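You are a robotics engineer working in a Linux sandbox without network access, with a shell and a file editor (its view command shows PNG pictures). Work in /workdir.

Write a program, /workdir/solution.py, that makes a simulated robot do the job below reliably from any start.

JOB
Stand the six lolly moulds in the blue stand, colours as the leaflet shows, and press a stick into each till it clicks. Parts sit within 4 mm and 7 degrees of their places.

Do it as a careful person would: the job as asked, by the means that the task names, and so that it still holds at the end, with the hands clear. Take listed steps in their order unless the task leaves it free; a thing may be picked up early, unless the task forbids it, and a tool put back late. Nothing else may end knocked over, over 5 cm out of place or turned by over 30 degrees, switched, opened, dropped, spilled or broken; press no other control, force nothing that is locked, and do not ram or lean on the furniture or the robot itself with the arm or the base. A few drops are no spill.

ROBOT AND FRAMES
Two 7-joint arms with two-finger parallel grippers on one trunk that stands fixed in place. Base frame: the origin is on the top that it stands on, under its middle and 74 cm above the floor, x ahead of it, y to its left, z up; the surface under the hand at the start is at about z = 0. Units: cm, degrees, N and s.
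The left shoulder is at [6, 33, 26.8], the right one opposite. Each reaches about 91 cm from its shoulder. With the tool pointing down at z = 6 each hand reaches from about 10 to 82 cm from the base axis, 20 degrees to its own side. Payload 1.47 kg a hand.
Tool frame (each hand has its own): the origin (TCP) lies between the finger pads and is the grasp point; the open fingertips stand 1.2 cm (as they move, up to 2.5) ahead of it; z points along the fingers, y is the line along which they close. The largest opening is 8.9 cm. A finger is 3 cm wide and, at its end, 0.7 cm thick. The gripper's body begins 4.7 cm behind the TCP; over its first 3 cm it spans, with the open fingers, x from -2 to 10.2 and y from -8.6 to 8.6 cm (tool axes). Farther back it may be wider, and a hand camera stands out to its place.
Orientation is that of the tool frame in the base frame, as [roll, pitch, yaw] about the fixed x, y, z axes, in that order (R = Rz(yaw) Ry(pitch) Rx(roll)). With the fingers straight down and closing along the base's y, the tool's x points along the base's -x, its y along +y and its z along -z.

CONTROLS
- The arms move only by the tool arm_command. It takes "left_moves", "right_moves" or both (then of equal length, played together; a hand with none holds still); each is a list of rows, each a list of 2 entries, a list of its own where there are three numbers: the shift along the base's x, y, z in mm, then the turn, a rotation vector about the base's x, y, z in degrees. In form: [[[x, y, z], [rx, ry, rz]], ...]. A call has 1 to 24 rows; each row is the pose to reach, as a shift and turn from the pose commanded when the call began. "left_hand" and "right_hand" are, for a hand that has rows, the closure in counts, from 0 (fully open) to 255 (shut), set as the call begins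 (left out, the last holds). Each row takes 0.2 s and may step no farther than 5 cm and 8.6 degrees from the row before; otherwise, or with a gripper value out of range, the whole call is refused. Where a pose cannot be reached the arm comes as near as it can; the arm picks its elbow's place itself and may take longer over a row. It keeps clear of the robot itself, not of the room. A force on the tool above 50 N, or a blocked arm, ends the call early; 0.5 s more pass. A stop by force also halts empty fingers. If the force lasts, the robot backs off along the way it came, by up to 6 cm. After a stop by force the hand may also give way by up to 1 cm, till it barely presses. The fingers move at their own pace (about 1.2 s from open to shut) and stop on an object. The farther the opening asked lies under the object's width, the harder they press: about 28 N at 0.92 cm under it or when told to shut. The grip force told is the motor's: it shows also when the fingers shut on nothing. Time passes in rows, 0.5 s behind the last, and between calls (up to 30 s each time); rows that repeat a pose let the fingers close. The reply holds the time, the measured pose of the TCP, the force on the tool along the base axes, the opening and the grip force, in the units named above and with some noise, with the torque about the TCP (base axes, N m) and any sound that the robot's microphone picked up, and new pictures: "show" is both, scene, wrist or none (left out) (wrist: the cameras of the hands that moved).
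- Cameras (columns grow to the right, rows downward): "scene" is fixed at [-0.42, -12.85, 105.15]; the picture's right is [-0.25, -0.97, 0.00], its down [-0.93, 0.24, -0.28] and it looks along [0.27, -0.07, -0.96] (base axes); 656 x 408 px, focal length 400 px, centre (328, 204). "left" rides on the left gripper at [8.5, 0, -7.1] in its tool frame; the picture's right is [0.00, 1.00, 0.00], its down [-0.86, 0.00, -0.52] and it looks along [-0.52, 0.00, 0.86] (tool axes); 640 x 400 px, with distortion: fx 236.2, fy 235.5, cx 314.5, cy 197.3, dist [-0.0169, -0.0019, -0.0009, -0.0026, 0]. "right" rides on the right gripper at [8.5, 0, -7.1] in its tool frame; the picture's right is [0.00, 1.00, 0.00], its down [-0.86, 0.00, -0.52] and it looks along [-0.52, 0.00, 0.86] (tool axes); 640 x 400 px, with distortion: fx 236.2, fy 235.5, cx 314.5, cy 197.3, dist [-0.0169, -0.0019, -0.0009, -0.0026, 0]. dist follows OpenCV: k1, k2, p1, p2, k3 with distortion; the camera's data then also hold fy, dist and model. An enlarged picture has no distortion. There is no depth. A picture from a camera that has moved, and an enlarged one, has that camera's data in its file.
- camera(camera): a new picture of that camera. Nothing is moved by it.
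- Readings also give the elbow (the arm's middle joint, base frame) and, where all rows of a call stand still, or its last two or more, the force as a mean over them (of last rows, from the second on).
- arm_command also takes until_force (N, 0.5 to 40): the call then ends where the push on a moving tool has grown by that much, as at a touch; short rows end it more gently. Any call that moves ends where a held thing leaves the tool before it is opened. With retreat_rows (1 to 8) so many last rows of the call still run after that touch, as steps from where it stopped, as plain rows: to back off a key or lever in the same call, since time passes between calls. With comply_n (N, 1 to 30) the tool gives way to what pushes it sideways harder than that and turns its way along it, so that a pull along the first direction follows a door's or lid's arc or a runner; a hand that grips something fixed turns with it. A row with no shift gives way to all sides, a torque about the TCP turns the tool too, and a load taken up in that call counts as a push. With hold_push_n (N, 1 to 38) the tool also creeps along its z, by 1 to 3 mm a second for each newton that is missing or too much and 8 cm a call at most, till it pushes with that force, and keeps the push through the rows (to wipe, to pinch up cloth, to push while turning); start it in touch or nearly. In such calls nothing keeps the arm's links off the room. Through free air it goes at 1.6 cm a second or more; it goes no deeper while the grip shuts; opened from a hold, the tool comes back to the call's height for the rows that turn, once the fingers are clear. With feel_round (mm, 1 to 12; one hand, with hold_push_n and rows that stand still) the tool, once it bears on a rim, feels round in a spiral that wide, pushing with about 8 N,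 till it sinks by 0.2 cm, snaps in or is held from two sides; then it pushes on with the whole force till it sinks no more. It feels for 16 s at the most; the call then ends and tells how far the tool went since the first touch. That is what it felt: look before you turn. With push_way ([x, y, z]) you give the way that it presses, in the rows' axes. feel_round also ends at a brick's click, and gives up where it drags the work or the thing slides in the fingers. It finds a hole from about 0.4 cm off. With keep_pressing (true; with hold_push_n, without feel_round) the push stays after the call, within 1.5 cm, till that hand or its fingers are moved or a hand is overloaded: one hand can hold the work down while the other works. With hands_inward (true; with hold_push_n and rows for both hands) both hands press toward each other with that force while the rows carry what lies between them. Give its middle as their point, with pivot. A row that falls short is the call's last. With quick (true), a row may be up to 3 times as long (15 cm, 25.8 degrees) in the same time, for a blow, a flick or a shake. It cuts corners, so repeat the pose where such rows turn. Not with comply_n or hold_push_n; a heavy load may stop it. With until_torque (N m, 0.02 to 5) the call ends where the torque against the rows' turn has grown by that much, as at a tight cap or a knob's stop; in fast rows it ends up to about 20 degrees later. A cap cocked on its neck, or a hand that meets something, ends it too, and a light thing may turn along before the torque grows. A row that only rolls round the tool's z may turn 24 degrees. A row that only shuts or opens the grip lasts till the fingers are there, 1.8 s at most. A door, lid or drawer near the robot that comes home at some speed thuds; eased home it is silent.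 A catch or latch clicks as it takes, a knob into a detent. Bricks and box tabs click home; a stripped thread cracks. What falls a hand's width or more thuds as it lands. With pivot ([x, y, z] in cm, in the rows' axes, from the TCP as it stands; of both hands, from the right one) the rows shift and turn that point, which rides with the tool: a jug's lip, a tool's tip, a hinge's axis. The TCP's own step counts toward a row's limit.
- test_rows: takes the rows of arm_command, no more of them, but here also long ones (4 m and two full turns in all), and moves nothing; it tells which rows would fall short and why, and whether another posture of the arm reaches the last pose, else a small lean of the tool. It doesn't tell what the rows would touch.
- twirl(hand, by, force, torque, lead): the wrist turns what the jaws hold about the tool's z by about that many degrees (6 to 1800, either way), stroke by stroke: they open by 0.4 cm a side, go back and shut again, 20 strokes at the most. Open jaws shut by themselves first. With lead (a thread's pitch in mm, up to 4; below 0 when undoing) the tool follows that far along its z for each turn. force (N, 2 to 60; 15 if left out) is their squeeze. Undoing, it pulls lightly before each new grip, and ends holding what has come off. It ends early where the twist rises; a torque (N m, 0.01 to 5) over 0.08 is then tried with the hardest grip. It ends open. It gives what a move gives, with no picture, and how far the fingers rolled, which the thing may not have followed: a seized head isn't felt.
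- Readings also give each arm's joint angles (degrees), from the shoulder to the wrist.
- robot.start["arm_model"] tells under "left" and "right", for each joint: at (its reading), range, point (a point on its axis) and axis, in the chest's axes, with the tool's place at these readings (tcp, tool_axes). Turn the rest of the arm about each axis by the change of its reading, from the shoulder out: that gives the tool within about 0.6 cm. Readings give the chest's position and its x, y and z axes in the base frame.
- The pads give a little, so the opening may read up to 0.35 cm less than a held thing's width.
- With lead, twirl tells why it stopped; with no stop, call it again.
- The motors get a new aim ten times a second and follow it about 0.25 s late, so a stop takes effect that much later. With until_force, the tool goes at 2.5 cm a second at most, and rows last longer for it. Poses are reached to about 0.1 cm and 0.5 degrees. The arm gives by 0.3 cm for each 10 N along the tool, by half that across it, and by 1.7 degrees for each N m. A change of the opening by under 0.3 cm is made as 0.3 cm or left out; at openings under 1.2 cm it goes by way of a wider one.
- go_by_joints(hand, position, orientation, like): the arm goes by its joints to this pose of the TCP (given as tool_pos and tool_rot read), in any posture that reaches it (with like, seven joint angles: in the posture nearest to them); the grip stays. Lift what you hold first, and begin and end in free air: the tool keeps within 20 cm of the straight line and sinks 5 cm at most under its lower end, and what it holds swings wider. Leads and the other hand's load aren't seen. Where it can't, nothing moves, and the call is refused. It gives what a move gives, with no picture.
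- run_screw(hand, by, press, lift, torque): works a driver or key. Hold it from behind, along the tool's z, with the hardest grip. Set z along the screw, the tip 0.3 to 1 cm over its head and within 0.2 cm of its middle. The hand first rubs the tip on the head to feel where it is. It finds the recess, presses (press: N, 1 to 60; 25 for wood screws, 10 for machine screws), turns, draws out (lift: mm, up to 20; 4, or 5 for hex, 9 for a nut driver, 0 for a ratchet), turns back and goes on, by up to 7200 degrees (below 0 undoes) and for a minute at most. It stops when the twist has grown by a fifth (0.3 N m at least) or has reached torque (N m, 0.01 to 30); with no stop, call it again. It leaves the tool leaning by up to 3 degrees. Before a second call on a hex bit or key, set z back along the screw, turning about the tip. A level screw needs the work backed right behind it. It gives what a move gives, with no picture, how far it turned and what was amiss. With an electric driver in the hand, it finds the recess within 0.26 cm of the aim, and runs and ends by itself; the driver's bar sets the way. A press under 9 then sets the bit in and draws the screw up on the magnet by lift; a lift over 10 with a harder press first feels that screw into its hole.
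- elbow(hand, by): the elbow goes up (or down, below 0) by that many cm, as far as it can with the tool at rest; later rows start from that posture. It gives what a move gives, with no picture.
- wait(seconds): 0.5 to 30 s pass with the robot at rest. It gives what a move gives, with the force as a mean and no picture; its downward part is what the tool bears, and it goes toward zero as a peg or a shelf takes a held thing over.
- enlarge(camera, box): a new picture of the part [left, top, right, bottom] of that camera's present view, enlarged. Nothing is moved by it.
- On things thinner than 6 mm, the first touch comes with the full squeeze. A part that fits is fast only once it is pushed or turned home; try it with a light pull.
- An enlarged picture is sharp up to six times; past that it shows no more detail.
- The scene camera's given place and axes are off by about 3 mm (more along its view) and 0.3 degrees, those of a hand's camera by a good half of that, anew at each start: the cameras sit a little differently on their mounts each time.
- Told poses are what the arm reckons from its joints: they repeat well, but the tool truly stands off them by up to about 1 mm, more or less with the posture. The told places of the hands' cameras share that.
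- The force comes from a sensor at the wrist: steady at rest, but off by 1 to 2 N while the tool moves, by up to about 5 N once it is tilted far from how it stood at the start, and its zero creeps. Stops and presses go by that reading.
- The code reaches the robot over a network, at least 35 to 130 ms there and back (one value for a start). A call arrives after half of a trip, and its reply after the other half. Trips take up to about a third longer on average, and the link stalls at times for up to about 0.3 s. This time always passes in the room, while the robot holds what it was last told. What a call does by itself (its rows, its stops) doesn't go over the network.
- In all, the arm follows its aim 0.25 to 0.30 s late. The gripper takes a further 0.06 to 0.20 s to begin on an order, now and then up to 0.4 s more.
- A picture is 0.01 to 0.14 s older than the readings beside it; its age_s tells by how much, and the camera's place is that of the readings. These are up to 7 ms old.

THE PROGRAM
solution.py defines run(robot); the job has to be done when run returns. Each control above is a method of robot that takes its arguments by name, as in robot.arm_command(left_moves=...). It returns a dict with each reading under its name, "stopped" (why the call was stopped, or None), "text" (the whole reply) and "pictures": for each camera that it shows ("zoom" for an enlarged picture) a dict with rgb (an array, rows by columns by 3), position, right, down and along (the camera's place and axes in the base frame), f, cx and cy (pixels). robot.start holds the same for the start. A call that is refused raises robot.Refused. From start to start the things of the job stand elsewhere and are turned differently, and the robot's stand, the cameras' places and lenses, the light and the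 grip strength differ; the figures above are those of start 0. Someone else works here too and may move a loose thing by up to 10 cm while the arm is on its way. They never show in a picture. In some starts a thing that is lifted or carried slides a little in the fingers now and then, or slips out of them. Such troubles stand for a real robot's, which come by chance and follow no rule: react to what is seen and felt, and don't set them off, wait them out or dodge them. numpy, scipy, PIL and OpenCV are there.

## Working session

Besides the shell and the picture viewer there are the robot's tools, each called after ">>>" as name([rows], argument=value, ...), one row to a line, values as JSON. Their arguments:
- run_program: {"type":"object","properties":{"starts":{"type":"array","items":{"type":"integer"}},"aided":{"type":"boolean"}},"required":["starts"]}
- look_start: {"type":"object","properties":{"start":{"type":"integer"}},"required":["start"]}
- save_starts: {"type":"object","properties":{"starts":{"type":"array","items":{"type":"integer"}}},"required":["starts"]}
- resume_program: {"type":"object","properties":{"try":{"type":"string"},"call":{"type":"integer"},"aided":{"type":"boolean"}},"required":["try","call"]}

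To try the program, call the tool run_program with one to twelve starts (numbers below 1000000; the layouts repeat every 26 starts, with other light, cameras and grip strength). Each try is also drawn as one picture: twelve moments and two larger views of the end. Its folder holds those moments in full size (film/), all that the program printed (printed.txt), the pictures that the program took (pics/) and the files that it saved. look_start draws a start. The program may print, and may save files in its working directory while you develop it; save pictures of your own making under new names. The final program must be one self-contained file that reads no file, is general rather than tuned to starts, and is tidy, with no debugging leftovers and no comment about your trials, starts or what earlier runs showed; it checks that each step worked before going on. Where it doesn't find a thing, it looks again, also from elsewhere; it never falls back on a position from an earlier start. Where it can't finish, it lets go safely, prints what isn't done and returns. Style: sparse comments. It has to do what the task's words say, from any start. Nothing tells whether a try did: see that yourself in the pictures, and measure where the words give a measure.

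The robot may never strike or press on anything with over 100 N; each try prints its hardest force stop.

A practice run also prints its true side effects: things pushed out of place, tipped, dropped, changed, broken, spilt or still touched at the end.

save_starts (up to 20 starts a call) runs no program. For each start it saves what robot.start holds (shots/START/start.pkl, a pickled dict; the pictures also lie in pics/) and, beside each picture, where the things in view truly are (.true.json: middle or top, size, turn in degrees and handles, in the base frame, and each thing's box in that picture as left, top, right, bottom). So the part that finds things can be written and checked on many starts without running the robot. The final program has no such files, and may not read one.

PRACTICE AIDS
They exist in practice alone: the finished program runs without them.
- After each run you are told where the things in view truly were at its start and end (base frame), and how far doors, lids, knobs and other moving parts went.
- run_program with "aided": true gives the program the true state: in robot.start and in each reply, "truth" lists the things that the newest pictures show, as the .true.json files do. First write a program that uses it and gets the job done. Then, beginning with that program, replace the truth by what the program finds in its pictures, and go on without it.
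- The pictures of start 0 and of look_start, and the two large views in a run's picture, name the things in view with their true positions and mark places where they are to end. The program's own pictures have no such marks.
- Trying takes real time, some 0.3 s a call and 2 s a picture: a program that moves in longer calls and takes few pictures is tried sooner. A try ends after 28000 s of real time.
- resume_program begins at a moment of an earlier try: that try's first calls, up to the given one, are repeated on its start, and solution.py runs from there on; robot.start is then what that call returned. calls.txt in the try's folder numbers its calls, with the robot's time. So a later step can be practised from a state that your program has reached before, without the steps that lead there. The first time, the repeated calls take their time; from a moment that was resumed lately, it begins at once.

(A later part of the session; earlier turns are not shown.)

```bash
cd /workdir && sed -n 421,860p solution.py
```

```text
    chosen = []
    while len(chosen) < count and (more := best_beside(chosen)):
        chosen += more
    for thing in list(chosen):
        chosen.remove(thing)
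        chosen += best_beside(chosen, thing)
    return chosen


def hue(views, points):
    """The angle of the colour at these points: it grows from red through orange to yellow."""
    return heading(sum(view.sees(points) * (1.03 - view.at(view.burnt, points)) @ view.at(view.chroma, points)
                       for view in views))


def colour_cast(views):
    """The gains of a hand's camera, by how the hand's grey housing appears along the bottom of wide views."""
    grey = np.median([view.rgb[-6:, 260:380] for view in views], axis=(0, 1, 2))
    return np.clip(grey / grey[1], 0.82, 1.22)


def mount_error(views):
    """How far a hand's camera sits from its told place, by how its open fingers appear."""
    fingers = OpenFingers(np.eye(4))
    views = [view.moved(inv(view.tool)) for view in views]
    for view in views:
        view.fingers = Thing(np.eye(4))
    agreement = refine(fingers, views, [], (0.3, 0.3, 0.3, 0.01, 0.01, 0.01), (0.3, 0.2, 0.1, 0.07))
    return -fingers.pose[:3, 3] if agreement > 0.25 else np.zeros(3)


# ---------------------------------------------------------------- the things

def slab(length, width, low, high, x=0.0, y=0.0):
    return x - length / 2, x + length / 2, y - width / 2, y + width / 2, low, high


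def ring(length, width, z, pitch):
    return along_loop(outline(length, width, 0.01, z), pitch)[0]


@cache
def skin(boxes, pitch):
    """Points on the surface of the union of the boxes."""
    points = np.vstack([lattice(box, pitch) for box in boxes])
    limits, exposed = np.array(boxes), np.zeros(len(points), bool)
    for nudge in np.vstack([np.eye(3), -np.eye(3)]) * 0.01:
        p = (points + nudge)[:, None]
        exposed |= ~((p >= limits[:, ::2] - 1e-6) & (p <= limits[:, 1::2] + 1e-6)).all(2).any(1)
    return points[exposed]


class Thing:
    """Boxes give its bulk, loops its sharp edges and hulls the convex parts of its outline."""

    boxes, loops, hulls = [], [], []
    outlined = None
    pitch = 0.5

    def __init__(self, place):
        self.pose = place

    @property
    def cloud(self):
        return apply(self.pose, skin(tuple(map(tuple, self.boxes)), self.pitch))

    @property
    def middle(self):
        return apply(self.pose, (np.min(self.boxes, 0)[::2] + np.max(self.boxes, 0)[1::2]) / 2)

    def distance(self, points):
        local, boxes = apply(inv(self.pose), points)[:, None], np.array(self.boxes)
        beyond = np.maximum(boxes[:, ::2] - local, local - boxes[:, 1::2])
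        return (norm(np.maximum(beyond, 0), axis=2) + np.minimum(beyond.max(2), 0)).min(1)

    def hides(self, eye, points, slack):
        back = inv(self.pose)
        eye, rays = apply(back, eye), np.float32((points - eye) @ back[:3, :3].T).T + np.float32(1e-7)
        end = 1 - slack / norm(rays, axis=0)
        hidden = np.zeros(len(points), bool)
        for box in self.boxes:
            low, high = (np.float32(np.array(box[k::2]) - eye)[:, None] / rays for k in (0, 1))
            enter, leave = np.minimum(low, high).max(0), np.maximum(low, high).min(0)
            hidden |= (enter < leave) & (enter < end) & (enter > 0)
        return hidden

    def solids(self):
        return [apply(self.pose, h) for h in self.hulls or map(corners, self.boxes)]

    def contours(self, view):
        """Points on its outline, and their directions."""
        return contour(view, [apply(self.pose, h) for h in self.hulls])

    def creases(self, view):
        return [along_loop(apply(self.pose, loop), self.pitch) for loop in self.loops]


def contour(view, hulls, common=False):
    """The outline of all the hulls together, or of the part of the picture that they have in common."""
    rims = [h[cv2.convexHull(np.float32(view.project(h)), returnPoints=False)[:, 0]] for h in hulls]
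    found = []
    for rim in rims:
        points, ways = along_loop(rim, 0.3)
        keep = np.ones(len(points), bool)
        for other in rims:
            if other is not rim:
                keep &= within(view.project(other), view.project(points)) == common
        found.append((points[keep], ways[keep]))
    return found


def within(polygon, uv):
    sides = np.roll(polygon, -1, 0) - polygon
    offset = uv[:, None] - polygon
    return (sides[:, 0] * offset[..., 1] - sides[:, 1] * offset[..., 0] >= -norm(sides, axis=1)).all(1)


class Hand(Thing):
    pitch = 0.8

    def __init__(self, place, width, parts=None):
        super().__init__(place)
        half = hand_boxes(round(width, 1))[:parts]
        self.boxes = [*half, *half[:, [0, 1, 3, 2, 4, 5]] * (1, 1, -1, -1, 1, 1)]


class Region(Thing):
    def __init__(self, middle, size, height):
        super().__init__(shift(*middle[:2]))
        self.boxes = [slab(size, size, 0, height)]


class OpenFingers(Thing):
    hulls = [corners(box) * (1, side, 1) for side in (1, -1)
             for box in ((-1.5, 1.5, 4.45, 5.2, -2.7, 1.12), (-0.8, 0.8, 5.0, 5.77, -2.7, 0.25))]
    outlined = "dark"


class Trunk(Thing):
    boxes = [slab(10, 10, 0, 4.2), (-12, 6.4, -3.2, 3.2, 4, 9.5), (-5, 0, -2, 2, 9, 60)]
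    boxes += [slab(12, 12, 0, 34, 6, y) for y in (33, -33)]
    pitch = 1.0


class Leaflet(Thing):
    """A card that leans back, with y pointing away from the reader."""

    colour = "cool"
    face = shift(y=-9.88) @ turn("x", 60.2)
    boxes = [(-21.7, 21.7, 0.573 * z - 10.3, 9.7, z, z + 2.1) for z in np.arange(13) * 2.1]
    pitch = 1.2
    drawn = [(-21, 21, 0.6, 30.6), (-20, 20, 1.3, 27.5), (-10, 10, 1.3, 14.4), (0, 10, 14.4, 27.5),
             (10.6, 19.6, 4.1, 9.8)]
    loops = list(apply(face, [corners((*d, 0, 0))[[0, 2, 6, 4]] for d in drawn]))
    template = contrast(apply(face, np.vstack([lattice((-18, -12.5, 18.8, 20.4, 0, 0), 1.1),
                                               lattice((11.5, 18.5, 5, 9, 0, 0), 2.2)])),
                        apply(face, np.vstack([lattice((-19, -11, 15.5, 23.5, 0, 0), 8),
                                               lattice((11, 19, 2, 11.5, 0, 0), 10),
                                               lattice((-16, 16, 29, 29, 0, 0), 8)])))
    step_icons = [slab(4.4, 4.4, 0, 0, x, 25.9) for x in (-1.5, 8.6, 18.6)]
    finished = (0, 10, 3.5, 11, 0, 0)

    def fillings(self, view, window):
        """The x and the hue of each spot in the window that has the colour of a filling."""
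        spots = lattice(window, 0.2)
        points = apply(self.pose @ self.face, spots)
        filled = view.sees(points) & (view.at(view.maps["vivid"], points) > 1.5)
        return spots[filled, 0], heading(view.at(view.chroma, points)[filled].T)

    def read(self, view):
        """The colours, numbered by hue, in the order of the steps and of the columns. None if they are unclear."""
        icons = [self.fillings(view, window)[1] for window in self.step_icons]
        if min(map(len, icons)) < 15:
            return None
        hues = np.array([np.median(icon) for icon in icons])
        xs, shades = self.fillings(view, self.finished)
        columns = [xs[np.abs(shades - own) < 10] for own in np.sort(hues)]
        if min(map(len, columns)) < 10:
            return None
        middles = np.array([np.median(column) for column in columns])
        if np.diff(np.sort(middles)).min() < 1.2:
            return None
        return hues.argsort().argsort().tolist(), middles.argsort().tolist()


class Wall(Thing):
    """The room behind the leaflet, which the arms keep out of."""

    depth = 10
    boxes = [(-75, 75, depth, depth, 0, 66)]
    pitch = 3.0


class Stand(Thing):
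    colour = "blue"
    seats = [shift(x, y, 0.8) for y in (3.6, -3.6) for x in (-7.2, 0, 7.2)]
    boxes = [slab(22.4, 14, 0, 0.5)] + [slab(5.1, 3.8, 0.5, 3.6, *s[:2, 3]) for s in seats]
    loops = [outline(22.4, 14, 1.4, 0.4)] + [outline(*size, 3.6) + (*s[:2, 3], 0) for s in seats
                                            for size in ((5.15, 3.85, 0.7), (4.65, 3.35, 0.5))]
    template = contrast(np.vstack([lattice(slab(20.4, 12, 0, 0), 3), ring(18.6, 10.2, 3, 3)]), ring(25.4, 17, 0, 2))


class Tray(Thing):
    colour = "pale"
    boxes = [slab(0.6, 22, 0, 1.3, x=x) for x in (-12.2, 12.2)] + [slab(25, 0.6, 0, 1.3, y=y) for y in (-10.7, 10.7)]
    loops = [outline(25, 22, 1.2, 1.2)]
    template = contrast(ring(22.6, 19.6, 1, 1.5), ring(27.4, 24.4, 1, 1.5))
    posts = []

    def floor(self, points):
        return 0.5 * (np.abs(apply(inv(self.pose), points)[:, :2]) < (12.5, 11)).all(1)


class StickTray(Tray):
    posts = [(x, y) for x in (-7.5, 0, 7.5) for y in (5, -5)]
    boxes = Tray.boxes + [slab(*size, 0.5, 6.2, *p) for p in posts for size in ((2.8, 1.5), (2.2, 2.1))]
    loops = Tray.loops + [outline(*size, 6.2) + (*p, 0) for p in posts for size in ((2.8, 2.1, 0.5), (1.5, 0.85, 0.05))]


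@dataclass(eq=False)
class Grasp:
    pose: np.ndarray  # the tool in the part's frame, before the fingers close
    settled: np.ndarray  # the same once the pads have squared the part up
    site: str
    width: float
    opening: float
    cost: float
    square: bool = True


class Part(Thing):
    """A thing to be put in place, where its z points up.

    Grasps at the "top" are fit for that. Those at its other sites serve to hand it over.
    """

    pitch = 0.35
    spread = (0.7, 0.7, 0.7, 15, 15, 15)

    @property
    def lowest(self):
        return np.vstack(self.solids())[:, 2].min()

    def twins(self):
        """Other poses in which it would look much the same."""
        return []

    @staticmethod
    def stands_from(grasp):
        """Whether a hand that holds it so can stand it on the table."""
        return False

    @classmethod
    def resting(cls, leans, spins, heights):
        turns = [turn("x", lean) @ turn("z", spin) for lean in leans for spin in (spins if lean % 180 else (0,))]
        return [shift(z=z - apply(m, np.vstack(cls.hulls))[:, 2].min()) @ m for m in turns for z in heights]

    @classmethod
    def side_grasps(cls):
        own = cls(np.eye(4)).cloud
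        for site, place, width, half_x, half_z, cost in cls.sites:
            patch = lattice((-half_x, half_x, 0, 0, -half_z, half_z), 0.4)
            tip, shut = fingertip(width), hand_boxes(width + 0.5)
            for angle, depth, aside in itertools.product(range(0, 360, 15), cls.depths, cls.asides):
                m = turn("y", angle) @ shift(aside, 0, depth - tip)
                local = apply(inv(m), patch)
                bite = np.minimum(1.5 - np.abs(local[:, 0]), tip - local[:, 2]).max()
                m = place @ m
                if bite < 0.55 or clearance(m, shut, own) < 0.2:
                    continue
                for askew, play in ((0, 1.7), (0, 1.0)) + ((20, 1.7), (-20, 1.7)) * (cost < 0.3):
                    if clearance(turn("z", askew) @ m, hand_boxes(width + play), own) > 0.2:
                        total = cost + max(1.2 - bite, 0) + 0.2 * abs(aside) + 0.3 * max(0.5 - depth, 0)
                        total += abs(askew) / 30 + (1.7 - play) / 2
                        yield Grasp(turn("z", askew) @ m, m, site, width, width + play, total, not askew)

    @classmethod
    @cache
    def grasps(cls):
        return [replace(g, pose=g.pose @ m, settled=g.settled @ m)
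                for g in (*cls.top_grasps(), *cls.side_grasps()) for m in (np.eye(4), HALF_TURN)]


class Mould(Part):
    """Its origin is under its foot. The filling shows through the wall and through the opening."""

    name, colour, outlined, opacity = "mould", "fruit", "vivid", 0.15
    boxes = [slab(4.4, 2.4, 5.5, 8), slab(3.7, 3.1, 5.5, 8), slab(4.1, 2.8, 0, 5.5)]
    hulls = [loft((3.8, 2.5, 0.5, 0.15), (4.3, 3.0, 0.6, 7.05))]
    window = [outline(3.75, 2.45, 0.35, z) for z in (7.35, 8)]
    core = np.vstack([lattice(slab(2.6, 1.4, 6.3, 6.3), 0.7), lattice(slab(2, 1, 1.8, 4.8), 1.5)])
    elbow_room, least_support = 2.6, 3.0
    seat, depth, short, pinch = np.eye(4), 6.0, 0.3, 0.5
    sides = [(-70, 22), (0, 0), (70, 22)]
    # name, a frame with the closing line as y, width, half sizes of the patch, cost
    sites = [("body", flat(0, 0, yaw, z), width + z / 13, half, 0.6, 0.28 + abs(z - 3.6) / 6)
             for yaw, width, half in ((0, 2.65, 1.7), (90, 3.95, 1.1)) for z in (1.8, 3.6, 5.4)]
    depths, asides = (-1.0, -0.2, 0.5, 1.0), (0,)

    @property
    def upright(self):
        return tilt(self.pose) < 5

    @property
    def spread(self):
        return (0.7, 0.7, 0.3, 0.3, 0.3, 20) if self.upright else Part.spread

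    def twins(self):
        turns = [] if self.upright else [turn("x", 180), turn("z", 90), turn("x", 180) @ turn("z", 90)]
        return [Mould(self.pose @ shift(z=3.6) @ m @ shift(z=-3.6)) for m in turns]

    @staticmethod
    def stands_from(grasp):
        return grasp.site == "top"

    def hue(self, views):
        z = 7.3 if tilt(self.pose) < 45 else 4
        return hue(views, apply(self.pose, lattice(slab(1.6, 0.8, z, z), 0.4)))

    def contours(self, view):
        return super().contours(view) + contour(view, [apply(self.pose, w) for w in self.window], common=True)

    @classmethod
    def attitudes(cls):
        return [cls.resting([0], [0], [0.4]), cls.resting((25, 50, 70, 88, 102), (0, 90), [0.4])]

    @classmethod
    def perches(cls):
        return [cls.resting([0], [0], (3.7, 8.8)),
                cls.resting(range(15, 121, 15), (0, 45, 90, 135), (0.6, 2.1, 3.7, 6, 8.8)),
                cls.resting((140, 160, 180), (0, 90), (0.6, 3.7))]

    @staticmethod
    def top_grasps():
        for (yaw, width), lean, aside, high, play in itertools.product(
                ((0, 3.1), (90, 4.4)), (0, 12, -12, 22, -22), (0, 0.7, -0.7), (0, 0.9, 1.8), (1.8, 1.0)):
            m = turn("z", yaw) @ shift(aside, 0, 6.0 + high) @ turn("y", lean) @ shift(z=1.2) @ DOWN
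            cost = yaw / 200 + abs(lean) / 30 + abs(aside) + 0.5 * high + (1.8 - play) / 2
            yield Grasp(m, m, "top", width, width + play, cost)


class Stick(Part):
    """Its origin is under the flange, with z towards the handle."""

    name, colour, outlined, opacity = "stick", "green", "green", 0.7
    boxes = [slab(2.2, 1.2, 1.8, 4.25), slab(1.8, 1.2, 0.4, 1.8), slab(5, 2.7, 0, 0.4), slab(4, 3.7, 0, 0.4),
             slab(3.6, 2.3, -0.7, 0), slab(1.15, 0.3, -5.95, -0.7)]
    hulls = [loft((1.6, 1.2, 0.3, 0.4), (2.2, 1.2, 0.3, 3.4), (1.8, 1.15, 0.3, 4.2)),
             loft((5, 3.7, 0.8, 0), (5, 3.7, 0.8, 0.4)),
             loft((3.6, 2.3, 0.35, 0), (3.6, 2.3, 0.35, -0.35), (3.25, 1.95, 0.3, -0.7)),
             loft((1.15, 0.3, 0.02, -0.7), (1.15, 0.3, 0.02, -5.5), (0.7, 0.3, 0.02, -5.95))]
    core = np.vstack([lattice(slab(1, 0, 1.2, 3.8), 1), ring(4.2, 2.9, 0.1, 1), lattice(slab(0, 0, -5.4, -0.5), 0.5)])
    elbow_room, least_support = 1.5, 4.0
    seat, depth, short, pinch = shift(z=7.95), 6.0, 0.6, OPEN
    sides = [(-120, 26), (0, 0), (0, 26), (120, 26)]
    sites = [("handle", shift(z=2.9), 1.2, 0.6, 0.8, 0.0), ("handle", flat(0, 0, 90, 3.3), 2.2, 0.3, 0.2, 0.2),
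             ("flange", shift(z=0.2), 3.7, 1.5, 0.1, 0.4), ("flange", flat(0, 0, 90, 0.2), 5.0, 0.9, 0.1, 0.4),
             ("blade", shift(z=-3.8), 0.3, 0.4, 1.2, 0.0), ("blade", flat(0, 0, 90, -3.8), 1.15, 0.1, 1.2, 0.8),
             ("rim", shift(z=-0.15) @ turn("x", 90), 1.08, 2.2, 1.7, 2.0)]
    depths, asides = (-1.1, -0.2, 0.5, 1.0, 1.7), (0, 0.9, -0.9, 1.7, -1.7)

    def creases(self, view):
        """The ends of the handle's top, which show how far off a stick is that the camera's own hand holds."""
        points, ways = along_loop(outline(1.8, 1.15, 0.3, 4.2), 0.12)
        ends = (np.abs(ways[:, 1]) > 0.9) & (6 < apply(inv(self.pose), view.eye)[2] < 14)
        return [(apply(self.pose, points[ends]), ways[ends] @ self.pose[:3, :3].T)]

    @classmethod
    def attitudes(cls):
        return [[shift(z=6.9)] + cls.resting((30, 50, 61, 72, 81, 90, 100, 109, 118), (0, 45, 90, 135), (0.25, 1.1))]

    @classmethod
    def perches(cls):
        return [cls.resting(range(0, 181, 20), (0, 60, 120), np.arange(0.6, 10, 1.1))]

    @staticmethod
    def top_grasps():
        for (yaw, width), lean, high in itertools.product(((0, 1.2), (90, 2.2)), (0, 12, -12, 22, -22), (0, 0.8)):
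            m = turn("z", yaw) @ shift(z=1.9 + abs(lean) / 45 + high) @ turn("y", lean) @ shift(z=1.3) @ DOWN
            yield Grasp(m, m, "top", width, width + 1.6, yaw / 150 + abs(lean) / 20 + high)


# ---------------------------------------------------------------- the table as known

TABLE = (4, 80, -85, 65)


def around(points, margin):
    points = np.reshape(points, (-1, 3))
    return np.column_stack([points.min(0) - margin, points.max(0) + margin])[:2].ravel()


def locate(kind, views, area, things, last=None):
    """Finds the leaflet, the stand or a tray in the area. Returns None if it isn't there."""
    yaws = range(0, 360 if kind is Leaflet else 180, 4)
    score, _, place = match(views, kind.colour, [kind.template], area, 0.8, yaws)[0]
    guesses = [kind(place)] * (score > 0.25) + ([kind(last.pose)] if last else [])
    for guess in guesses:
        cover = things + [guess] * (kind is not Leaflet)
        guess.agreement = refine(guess, views, cover, (1.5, 1.5, 0.1, 0.15, 0.15, 5), (1.0, 0.6, 0.3, 0.15))
    best = max(guesses, key=lambda g: g.agreement, default=None)
    if best is None or best.agreement < 0.2:
        return Leaflet(place) if kind is Leaflet and score > 0.55 else None
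    if last:
        best.pose = nearer_flip(best.pose, last.pose)
    return best


class Scene:
    def __init__(self):
        self.fixed = [Trunk(np.eye(4))]
        self.leaflet = self.stand = self.hues = None
        self.trays = {}
        self.loose = {Mould: [], Stick: []}
        self.done = {Mould: set(), Stick: set()}

    def seat(self, kind, k):
        return self.stand.pose @ Stand.seats[k] @ kind.seat

    def seated(self):
        return [kind(self.seat(kind, k)) for kind, seats in self.done.items() for k in seats]

    def unseat(self, k, flavour):
        mould = Mould(self.seat(Mould, k))
        mould.shade = self.hues[flavour]
        self.done[Mould].remove(k)
        self.loose[Mould].append(mould)
        return mould

    def things(self, *skip):
        found = self.fixed + [self.stand, *self.trays.values()] + self.loose[Mould] + self.loose[Stick] + self.seated()
        return [thing for thing in found if thing and thing not in skip]

    def floor(self, points):
        return max((tray.floor(points).max() for tray in self.trays.values()), default=0.0)

    def missing(self, kind):
        return 6 - len(self.done[kind]) - len(self.loose[kind])
```

```bash
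cd /workdir && sed -n 861,1330p solution.py
```

```text
    def sits(self, part, k, leeway=1):
        seat = nearer_flip(self.seat(type(part), k), part.pose)
        return gap(part.pose, seat) < 0.42 * leeway and angle_between(part.pose, seat) < 7 * leeway

    def on_stand(self, part):
        return (np.abs(apply(inv(self.stand.pose), part.cloud)[:, :2]) < (10, 6)).all(1).any()

    def headroom(self, links):
        """How much further each posture's joints could come to the leaflet or the wall behind it."""
        if not self.leaflet:
            return np.full(len(links), np.inf)
        x, y, z = np.moveaxis(apply(inv(self.leaflet.pose), links), -1, 0)
        before = apply(inv(self.leaflet.pose @ Leaflet.face), links)[..., 2]
        card = np.maximum(np.maximum(np.abs(x) - 21.7, z - 27), before)
        return np.minimum(Wall.depth - y, card).min(1) - 7.5

    def find_fixtures(self, views):
        if not self.leaflet and (leaflet := locate(Leaflet, views, TABLE, [])):
            self.leaflet = leaflet
            self.fixed += [leaflet, Wall(leaflet.pose)]
        if self.leaflet and not self.stand and (stand := locate(Stand, views, TABLE, self.fixed)):
            stand.pose = nearer_flip(stand.pose, self.leaflet.pose)
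            self.stand = stand
        return self.stand is not None

    def follow_stand(self, views, cover=()):
        things = self.things(self.stand) + list(cover)
        stand = locate(Stand, views, around(self.stand.pose[:3, 3], 14), things, self.stand)
        self.stand = stand or self.stand
        return stand is not None

    def follow_tray(self, kind, views, middle):
        last = self.trays.get(kind)
        if sum(view.sees(middle[None])[0] for view in views) >= min(len(views), 2):
            if tray := locate(Tray if kind is Mould else StickTray, views, around(middle, 13), self.things(last), last):
                self.trays[kind] = tray

    def follow_fixtures(self, kind, views, spots):
        if all(view.sees(self.stand.pose[None, :3, 3])[0] for view in views):
            self.follow_stand(views)
        for owner, tray in list(self.trays.items()):
            self.follow_tray(owner, views, tray.pose[:3, 3])
        if kind not in self.trays and len(spots) > 2:
            self.follow_tray(kind, views, np.median(spots, axis=0))

    def seen_in_seat(self, kind, k, view, cover=()):
        """The part that the view shows in seat k, or None."""
        part = kind(self.seat(kind, k))
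        things = [t for t in self.things() if gap(t.pose, part.pose) > 0.5] + list(cover)
        agreement = refine(part, [view], things, (0.15, 0.15, 0.1, 1, 1, 3), (0.3, 0.2, 0.1, 0.07))
        return part if agreement > 0.2 and self.sits(part, k) else None

    def spots(self, kind, views):
        """Places where wide views show the colour of this kind of part."""
        blobs = [contrast(lattice(slab(1, 1, z, z + 1), 0.5), []) for z in (1.5, 6.5)]
        found = match(views, kind.colour, blobs, TABLE, 0.6, [0], self.fixed + self.seated(), count=12)
        return [place[:3, 3] for score, _, place in found if score > 0.3]

    def find_parts(self, kind, views, area):
        """Lists the loose parts of this kind in the area anew."""
        def inside(part):
            return area[0] < part.pose[0, 3] < area[1] and area[2] < part.pose[1, 3] < area[3]

        self.loose[kind] = [part for part in self.loose[kind] if not inside(part)]
        evidence = self.evidence(kind, views)
        families = [self.guess(kind, views, area, attitudes) for attitudes in kind.attitudes()]
        families[0] += [kind(m) for m in self.niches(kind)]
        if evidence.left_over(Region(self.stand.middle, 22, 9)) > 3 and (self.done[Mould] or self.hues is not None):
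            families += [self.guess(kind, views, around(self.stand.cloud, 3), perches) for perches in kind.perches()]
        found = explain(evidence, [list(filter(inside, f)) for f in families], self.missing(kind), self.things())
        for part in found:
            part.shade = part.hue(views) if kind is Mould else None
        self.loose[kind] += found

    def guess(self, kind, views, area, attitudes):
        """Rough poses that fit the colour in the views, several for each place."""
        templates = [contrast(apply(m, kind.core), []) for m in attitudes]
        hits = match(views, kind.colour, templates, area, 0.45, range(0, 360, 10), self.cover(), count=8, apart=2.5)
        hits = [kind(place @ attitudes[index]) for score, index, place in hits[:6000] if score > 0.1]
        middles = np.reshape([hit.middle for hit in hits], (-1, 3))
        return [guess for seed in distinct(hits, 12, 2.5) for guess in
                distinct(itertools.compress(hits, norm((middles - seed.middle)[:, :2], axis=1) < 2), 12, 1.2, 22)]

    def niches(self, kind):
        """Where a part may stand upright: in a socket, a mould or a post."""
        places = [self.seat(kind, k) for k in range(6) if k not in self.done[kind]]
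        if kind is Stick and Stick in self.trays:
            places += [self.trays[Stick].pose @ flat(*post, yaw, 6.9)
                       for post in StickTray.posts for yaw in (0, 20, -20)]
        return places

    def cover(self):
        return [t for t in self.things(*self.loose[Mould], *self.loose[Stick]) if not isinstance(t, (Wall, Trunk))]

    def evidence(self, kind, views, *skip):
        """The colour of this kind that the known things, but those skipped, don't account for."""
        known = [t for t in self.things(*skip) if isinstance(t, (kind, Leaflet))]
        return Evidence(views, kind, self.cover() + self.loose[Mould if kind is Stick else Stick]).without(known)

    def learn_flavours(self):
        """Sorts the moulds into three pairs by colour, and tells whether these are plainly apart."""
        if self.missing(Mould):
            return False
        shades = np.sort([mould.shade for mould in self.loose[Mould]])
        self.hues = shades.reshape(3, 2).mean(1)
        return np.diff(shades)[1::2].min() > 1.3 * np.diff(shades)[::2].max()

    def flavour(self, mould):
        return int(np.abs(self.hues - mould.shade).argmin())

    def follow_part(self, part, view):
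        """Refines a part and its neighbours in a close view. Tells whether they are all as expected."""
        kind = type(part)
        if Stick in self.trays and gap(self.trays[Stick].pose, part.pose) < 18:
            self.follow_tray(Stick, [view], self.trays[Stick].pose[:3, 3])
        for other in self.loose[kind]:
            if gap(other.pose, part.pose) < 14:
                moved, spread = copy.copy(other), np.multiply(other.spread, 0.4)
                other.agreement = refine(moved, [view], self.things(other), spread, (0.5, 0.3, 0.15, 0.1))
                if other.agreement > 0.22:
                    other.pose = moved.pose
        coloured = self.evidence(kind, [view], part).support(part) > kind.least_support / 2
        return (part.agreement > (0.22 if coloured else 0.3)
                and self.evidence(kind, [view]).left_over(Region(part.middle, 11, 7)) < 2.5)


# ---------------------------------------------------------------- the arms

LENS = frame((0, 1, 0), (-0.517, 0, 0.856), (8.5, 0, -7.1))
HOVER = shift(z=12)


def viewpoint(target, distance, yaw, lean):
    """The tool's pose whose camera looks back at the target from this side."""
    eye = target + distance * (np.sin(np.radians(lean)) * ray(yaw) + (0, 0, np.cos(np.radians(lean))))
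    return pose(at=eye) @ turn("z", yaw) @ turn("y", lean - 17) @ DOWN @ pose(at=-LENS[:3, 3])


class Linkage:
    """An arm's kinematics, for many postures at a time."""

    def __init__(self, model, chest):
        self.zero = np.array(model["at"], float)
        self.range = np.array(model["range"], float)
        self.axes = np.array([unit(chest[:3, :3] @ axis) for axis in model["axis"]])
        self.points = apply(chest, model["point"])
        self.tcp = chest @ frame(model["tool_axes"][0], model["tool_axes"][2], model["tcp"])
        self.shoulder = self.points[0, :2]
        self.spins = np.zeros((7, 4, 4))
        self.spins[:, :3, :3] = np.cross(np.eye(3), self.axes[:, None])
        self.spins[:, :3, 3] = np.cross(self.points, self.axes)

    def forward(self, joints):
        """The tool's poses, and the joints' axes and places."""
        angles = np.radians(joints - self.zero)[..., None, None]
        m = np.eye(4) + np.sin(angles) * self.spins + (1 - np.cos(angles)) * (self.spins @ self.spins)
        for k in range(1, 7):
            m[:, k] = m[:, k - 1] @ m[:, k]
        axes, points = ((m[..., :3, :3] @ v[..., None])[..., 0] for v in (self.axes, self.points))
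        return m[:, 6] @ self.tcp, axes, points + m[..., :3, 3]

    def solve(self, tools, joints, free=(1,) * 7):
        """Postures near the given ones that reach the poses; NaN where there is none."""
        joints = np.array(joints, float)
        for _ in range(12):
            now, axes, points = self.forward(joints)
            twists = np.cross(now[:, :3, :3], tools[:, :3, :3], axis=1).sum(2) / 2
            errors = np.hstack([(tools - now)[:, :3, 3] / 30, twists])
            if np.abs(errors).max() < 2e-4:
                break
            rates = np.dstack([np.cross(axes, now[:, None, :3, 3] - points) / 30, axes]) * np.reshape(free, (7, 1))
            damped = rates.swapaxes(1, 2) @ rates + 1e-3 * np.eye(6)
            steps = (rates @ np.linalg.solve(damped, errors[..., None]))[..., 0]
            joints += np.degrees(steps / np.maximum(2 * norm(steps, axis=1, keepdims=True), 1))
        return np.where(norm(errors, axis=1, keepdims=True) < 0.002, joints, np.nan)

    def upright(self, tools):
        """The postures with the elbow up that reach these poses."""
        out = tools[:, :2, 3] - 22 * tools[:, :2, 2] - self.shoulder
        spin = tools[:, :2, 0] - tools[:, :2, 2] * (tools[:, 2, 0] / (tools[:, 2, 2] - 1.001))[:, None]
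        seeds, way = np.tile([0.0, -25, 0, 130, 0, 65, 0], (len(tools), 1)), np.sign(self.axes[0, 2])
        seeds[:, 0], seeds[:, 6] = way * heading(out.T), way * (heading(out.T) - heading(spin.T))
        joints = self.solve(tools, seeds, (1, 1, 0, 1, 1, 1, 1))
        joints[:, 6] = wrap(joints[:, 6])
        return joints

    def track(self, tools, joints):
        """The postures on a way through these poses, or None if a joint would jump or come to its stop."""
        postures = [joints]
        for tool in tools:
            postures.append(self.solve(tool[None], postures[-1:])[0])
            margin = np.minimum(postures[-1] - self.range[:, 0], self.range[:, 1] - postures[-1])
            if not (margin.min() > 1.5 and np.abs(postures[-1] - postures[-2]).max() < 30):
                return None
        return np.array(postures)


class Arm:
    # the joint angles beyond which a posture counts as strained, and as out of the question
    EASY = np.array([(-100, 100), (-60, 45), (-90, 90), (75, 150), (-80, 80), (38, 125), (-100, 100)])
    LIMITS = np.array([(-150, 150), (-105, 95), (-170, 170), (47, 178), (-150, 150), (6, 165), (-166, 166)])

    def __init__(self, robot, name, readings, scene):
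        self.robot, self.name, self.readings, self.scene = robot, name, readings, scene
        self.side = 1 if name == "left" else -1
        chest = pose(np.transpose(readings["chest axes"]), readings["chest position"])
        self.linkage = Linkage(robot.start["arm_model"][name], chest)
        self.shoulder = self.linkage.shoulder
        self.aim = self.tool
        self.calibration = ()
        self.part = self.grasp = self.in_hand = None
        self.parked = self.clicked = False

    @property
    def tool(self):
        axes = Rotation.from_euler("xyz", self.readings[self.name + "_tool_rot"], degrees=True)
        return pose(axes.as_matrix(), self.readings[self.name + "_tool_pos"])

    @property
    def width(self):
        return self.readings[self.name + "_width"]

    @property
    def joints(self):
        return np.array(self.readings[self.name + "_joint angles"], float)

    def bearing(self, m):
        return heading(m[:2, 3] - self.shoulder)

    def radius(self, m):
        return norm(m[:2, 3] - self.shoulder)

    def polar(self, bearing, radius, height, lean=0, yaw=0):
        return flat(*(self.shoulder + radius * ray(bearing)[:2]), bearing + yaw, height) @ turn("y", -lean) @ DOWN

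    def headroom(self, postures):
        """How much nearer each posture could come to the leaflet, the wall or the other arm's shoulder."""
        tools, _, points = self.linkage.forward(postures)
        links = np.concatenate([points[:, 2:], (tools @ shift(z=-8))[:, None, :3, 3]], axis=1)
        apart = norm(links[..., :2] - self.shoulder * (1, -1), axis=2).min(1)
        return np.minimum(self.scene.headroom(points[:, 2:]), apart - 20.8)

    def strains(self, tools):
        """A cost for each pose, which grows near the joints' stops, a straight wrist or elbow, and the wall."""
        tools = np.reshape(tools, (-1, 4, 4))
        costs = np.full(len(tools), np.inf)
        near = norm(tools[:, :2, 3] - 22 * tools[:, :2, 2] - self.shoulder, axis=1) < 70
        if near.any():
            postures = self.linkage.upright(tools[near])
            beyond = ((postures[..., None] - self.EASY) / (self.LIMITS - self.EASY)).reshape(len(postures), -1)
            beyond = np.maximum(np.column_stack([beyond, 1 - self.headroom(postures) / 3]), 0)
            costs[near] = np.where((beyond < 1).all(1), 2 * (beyond ** 3).sum(1), np.inf)
        return costs

    def strains_up(self, tools):
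        """The same for a way up from each pose."""
        return np.maximum(self.strains(tools), self.strains(HOVER @ tools))

    def swing(self, start, goal, pull=0):
        """The poses of an even sweep of all joints, drawn towards the shoulder by so much."""
        a, b = self.linkage.solve(start[None], [self.joints]), self.linkage.upright(goal[None])
        if np.isnan(a + b).any():
            return []
        t = np.linspace(0, 1, 200)[:, None]
        t -= 0.06 * np.sin(2 * np.pi * t)
        tools = self.linkage.forward(a + (b - a) * t)[0]
        outward = tools[:, :2, 3] - self.shoulder
        tools[:, :2, 3] -= pull * np.sin(np.pi * t) * outward / norm(outward, axis=1, keepdims=True)
        steps = np.diff(tools, axis=0)
        pace = max(norm(steps[:, :3, 3], axis=1).max() / (3.8 if self.part else 4.7),
                   np.degrees(norm(steps[:, :3, :3], axis=(1, 2)).max() / 2 ** 0.5) / 8.0, 1 / 199)
        return [*tools[199:0:-max(int(1 / pace), 1)][:0:-1], goal]

    def manages(self, poses):
        """Whether the arm gets through the poses within its stops and with its links clear of the room."""
        postures = self.linkage.track(poses, self.joints)
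        if postures is None:
            return False
        room = self.headroom(postures)
        return room.min() > min(0, room[0] - 0.5)

    def reaches(self, poses):
        some = poses[::-1][::len(poses) // 24 + 1][::-1]
        return "fall short" not in self.robot.test_rows(**self.moves(some))["text"]

    def unwind(self, is_clear):
        """Brings a shoulder that has wound up back to the upright posture, if there is room for that."""
        tool = self.tool
        goal = self.linkage.upright(tool[None])[0]
        if abs(self.joints[2]) < 30 or np.isnan(goal).any():
            return
        postures = np.linspace(self.joints, goal, 7)
        if self.headroom(postures)[1:].min() > 0 and all(map(is_clear, self.linkage.forward(postures)[0])):
            angles = Rotation.from_matrix(tool[:3, :3]).as_euler("xyz", degrees=True)
            with suppress(self.robot.Refused):
                self.readings.update(self.robot.go_by_joints(
                    hand=self.name, position=tool[:3, 3].tolist(), orientation=angles.tolist(), like=goal.tolist()))
            self.aim = self.tool

    def moves(self, poses):
        rows, last = [], np.zeros(3)
        for m in poses:
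            short = Rotation.from_matrix(m[:3, :3] @ self.aim[:3, :3].T).as_rotvec(degrees=True)
            last = min(short, short * (1 - 360 / max(norm(short), 1e-9)), key=lambda way: norm(way - last))
            rows.append([(10 * (m[:3, 3] - self.aim[:3, 3])).tolist(), last.tolist()])
        return {self.name + "_moves": rows}

    def play(self, poses, width=None, loaded=False, **options):
        """Moves through the poses. Returns why it stopped early, or None."""
        if width is not None:
            options[self.name + "_hand"] = int(np.clip(round(255 * (1 - width / 8.95)), 0, 255))
        self.parked = False
        for first in range(0, len(poses), 21):
            part = poses[first:first + 21]
            reply = self.robot.arm_command(**self.moves(part), **options)
            self.readings.update(reply)
            self.clicked |= bool(re.search(r"heard:.*(snap|click)", reply["text"]))
            short = not loaded and (gap(part[-1], self.tool) > 0.6 or angle_between(part[-1], self.tool) > 3)
            if reply["stopped"] or short:
                self.aim = self.tool
                if self.part and not self.holds():
                    return f"the {self.part.name} has left the hand"
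                return reply["stopped"] or "the arm fell short"
            self.aim = part[-1] if loaded else blend(part[-1], self.tool, 0.3)
        return None

    def follow(self, poses, **options):
        if reason := self.play(poses, **options):
            raise Setback(reason)

    def line(self, goal, step=3.5, **options):
        return self.play(straight(self.aim, goal, step), **options)

    def grip(self, width):
        self.play([self.aim], width=width, loaded=True)

    def grips(self):
        return self.readings[self.name + "_finger_force"] > 4 and self.width > 0.15

    def holds(self):
        return self.part is not None and self.grips() and self.width > self.grasp.width - 0.78

    def load(self):
        """The held part where it is now."""
        if self.part:
            self.part.pose = self.tool @ self.in_hand
        return [self.part] if self.part else []

    def bulk(self, width):
        boxes = hand_boxes(max(width, self.width))
        if self.part:
            points = apply(self.in_hand, np.vstack(self.part.hulls))
            low, high = points.min(0), points.max(0)
            boxes = np.vstack([boxes, (low[0], high[0], 0, max(high[1], -low[1]), low[2], high[2])])
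        return boxes

    def look(self, points=None, margin=0.0):
        """A view of these points and a margin round them, or else of everything."""
        lens = self.robot.start["pictures"][self.name]
        size = np.array(lens["rgb"].shape[1::-1])
        low, high = (0, 0), size
        if points is not None:
            local = apply(inv(self.tool @ LENS), points)
            uv = np.vstack([lens["f"] * (local[:, :2] + d) / np.maximum(local[:, 2:], 1) for d in (margin, -margin)])
            uv += lens["cx"], lens["cy"]
            low = np.clip(uv.min(0), 0, size - 110)
            high = np.clip(uv.max(0), low + 110, size)
        reply = self.robot.enlarge(camera=self.name, box=[int(v) for v in (*low, *high)])
        return View(reply["pictures"]["zoom"], self.tool, self.width, *self.calibration)

    def calibrate(self, views):
        """Learns the camera's errors from wide views, and returns these views set right."""
        raw = [View(*view.source) for view in views or [self.look()]]
        self.calibration = colour_cast(raw), mount_error(raw)
        return [View(*view.source, *self.calibration) for view in raw]


# ---------------------------------------------------------------- the job

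# bearing, radius, height, lean and yaw of the tool for a look across the table
FIRST_LOOKS = {"left": [(-45, 30, 40, 12, 15), (-45, 34, 38, 52, 0)],
               "right": [(-40, 34, 39, 15, 30), (0, 34, 39, 50, 0), (35, 40, 39, 50, -10), (45, 40, 39, 15, -35)]}
FURTHER_LOOKS = {"left": [(-20, 22, 40, 25, 40), (-60, 30, 40, 0, -60)],
                 "right": [(-75, 30, 39, 25, 0), (-20, 30, 39, 0, 110), (20, 26, 39, 30, 0), (60, 34, 39, 0, -120)]}
BACK_OFF = shift(z=-9)


def crowding(room):
    """The cost of so little room beside the hand."""
    return np.inf if room < -0.25 else 2 * max(0.8 - room, 0) + 10 * max(0.3 - room, 0)


def clusters(spots):
    while spots:
        group = spots[:1]
        for _ in range(3):
            group = [s for s in spots if norm((s - np.mean(group, 0))[:2]) < 24]
        spots = [s for s in spots if not any(s is g for g in group)]
        yield group


def takes(held, width, options, then=()):
    """Yields (cost, grasp), best first, for the options that a hand at this pose on a part leaves to the other.

    Where grasps are given that are to come then, it has to leave room for one of these in turn.
    """
    def apart(a, b):
        return np.degrees(np.arccos(np.clip(a[:3, 2] @ b[:3, 2], -1, 1)))

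    def surcharge(grasp):
        boxes = hand_boxes(grasp.opening)
        room = clearance(grasp.pose, boxes, cloud, 2.0)
        if room > 0.3 and then:
            room = min(room, max((clearance(grasp.pose, boxes, hand, 2.0) for last, hand in later
                                  if 70 < apart(grasp.pose, last.pose) < 122), default=0))
        return max(1.5 - room, 0) if room > 0.3 else np.inf

    cloud = np.vstack([Hand(held, w).cloud for w in (width, width + 1.7)])
    later = [(last, Hand(last.pose, last.opening).cloud) for last in then]
    return cheapest([(cost + abs(apart(g.pose, held) - 95) / 40, g) for g, cost in options.items()
                     if 58 < apart(g.pose, held) < 128], surcharge, priced=True)


class Job:
    def __init__(self, robot):
        readings = dict(robot.start)
        self.scene = Scene()
        self.arms = [Arm(robot, name, readings, self.scene) for name in ("left", "right")]
        self.troubles = (Setback, robot.Refused, ValueError)
        self.steps = [(kind, k) for kind in (Mould, Stick) for k in range(6)]
        self.flavours = {}
        self.stale = set()
        self.leads = {Mould: [], Stick: []}
        self.misses = []
        self.snags = Counter()
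        self.finishes = {}
        self.snapped = set()
        self.fumbles = 0

    def other(self, arm):
        return self.arms[arm is self.arms[0]]

    def todo(self):
        return [(kind, k) for kind, k in self.steps if k not in self.scene.done[kind]]

    # ---- getting about

    def obstacles(self, *skip):
        return np.vstack([thing.cloud for thing in self.scene.things(*skip)])

    def route(self, arm, goal, width=0.0, onward=None):
        """A clear way to the goal from which the arm can also go straight onward, or None."""
        other = self.other(arm)
        hands = [Hand(shift(z=-drop) @ other.tool, other.width) for drop in ((0, 12) if other.parked else (0,))]
        cloud = np.vstack([self.obstacles()] + [thing.cloud for thing in hands + other.load()])
        boxes = arm.bulk(width)
        floor = both_halves(boxes)

        def room(m):
            return min(clearance(m, boxes, cloud, arriving=False), apply(m, floor)[:, 2].min() - 1)

        def is_clear(m):
            return room(m) > min(margin, first - 0.3 + gap(m, arm.aim) / 5, last - 0.3 + gap(m, goal) / 5)

        if (last := room(goal)) < 0.3 or arm.strains(goal)[0] == np.inf:
            return None
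        arm.unwind(lambda m: room(m) > 1.5)
        first, refusals = room(arm.aim), 0
        beyond = [] if onward is None else straight(goal, onward, 2.5)
        for margin, height, pull in itertools.product((2.5, 1.1), (0, 19, 23, 27, 33, 40), (0, 8, 16, -8)):
```

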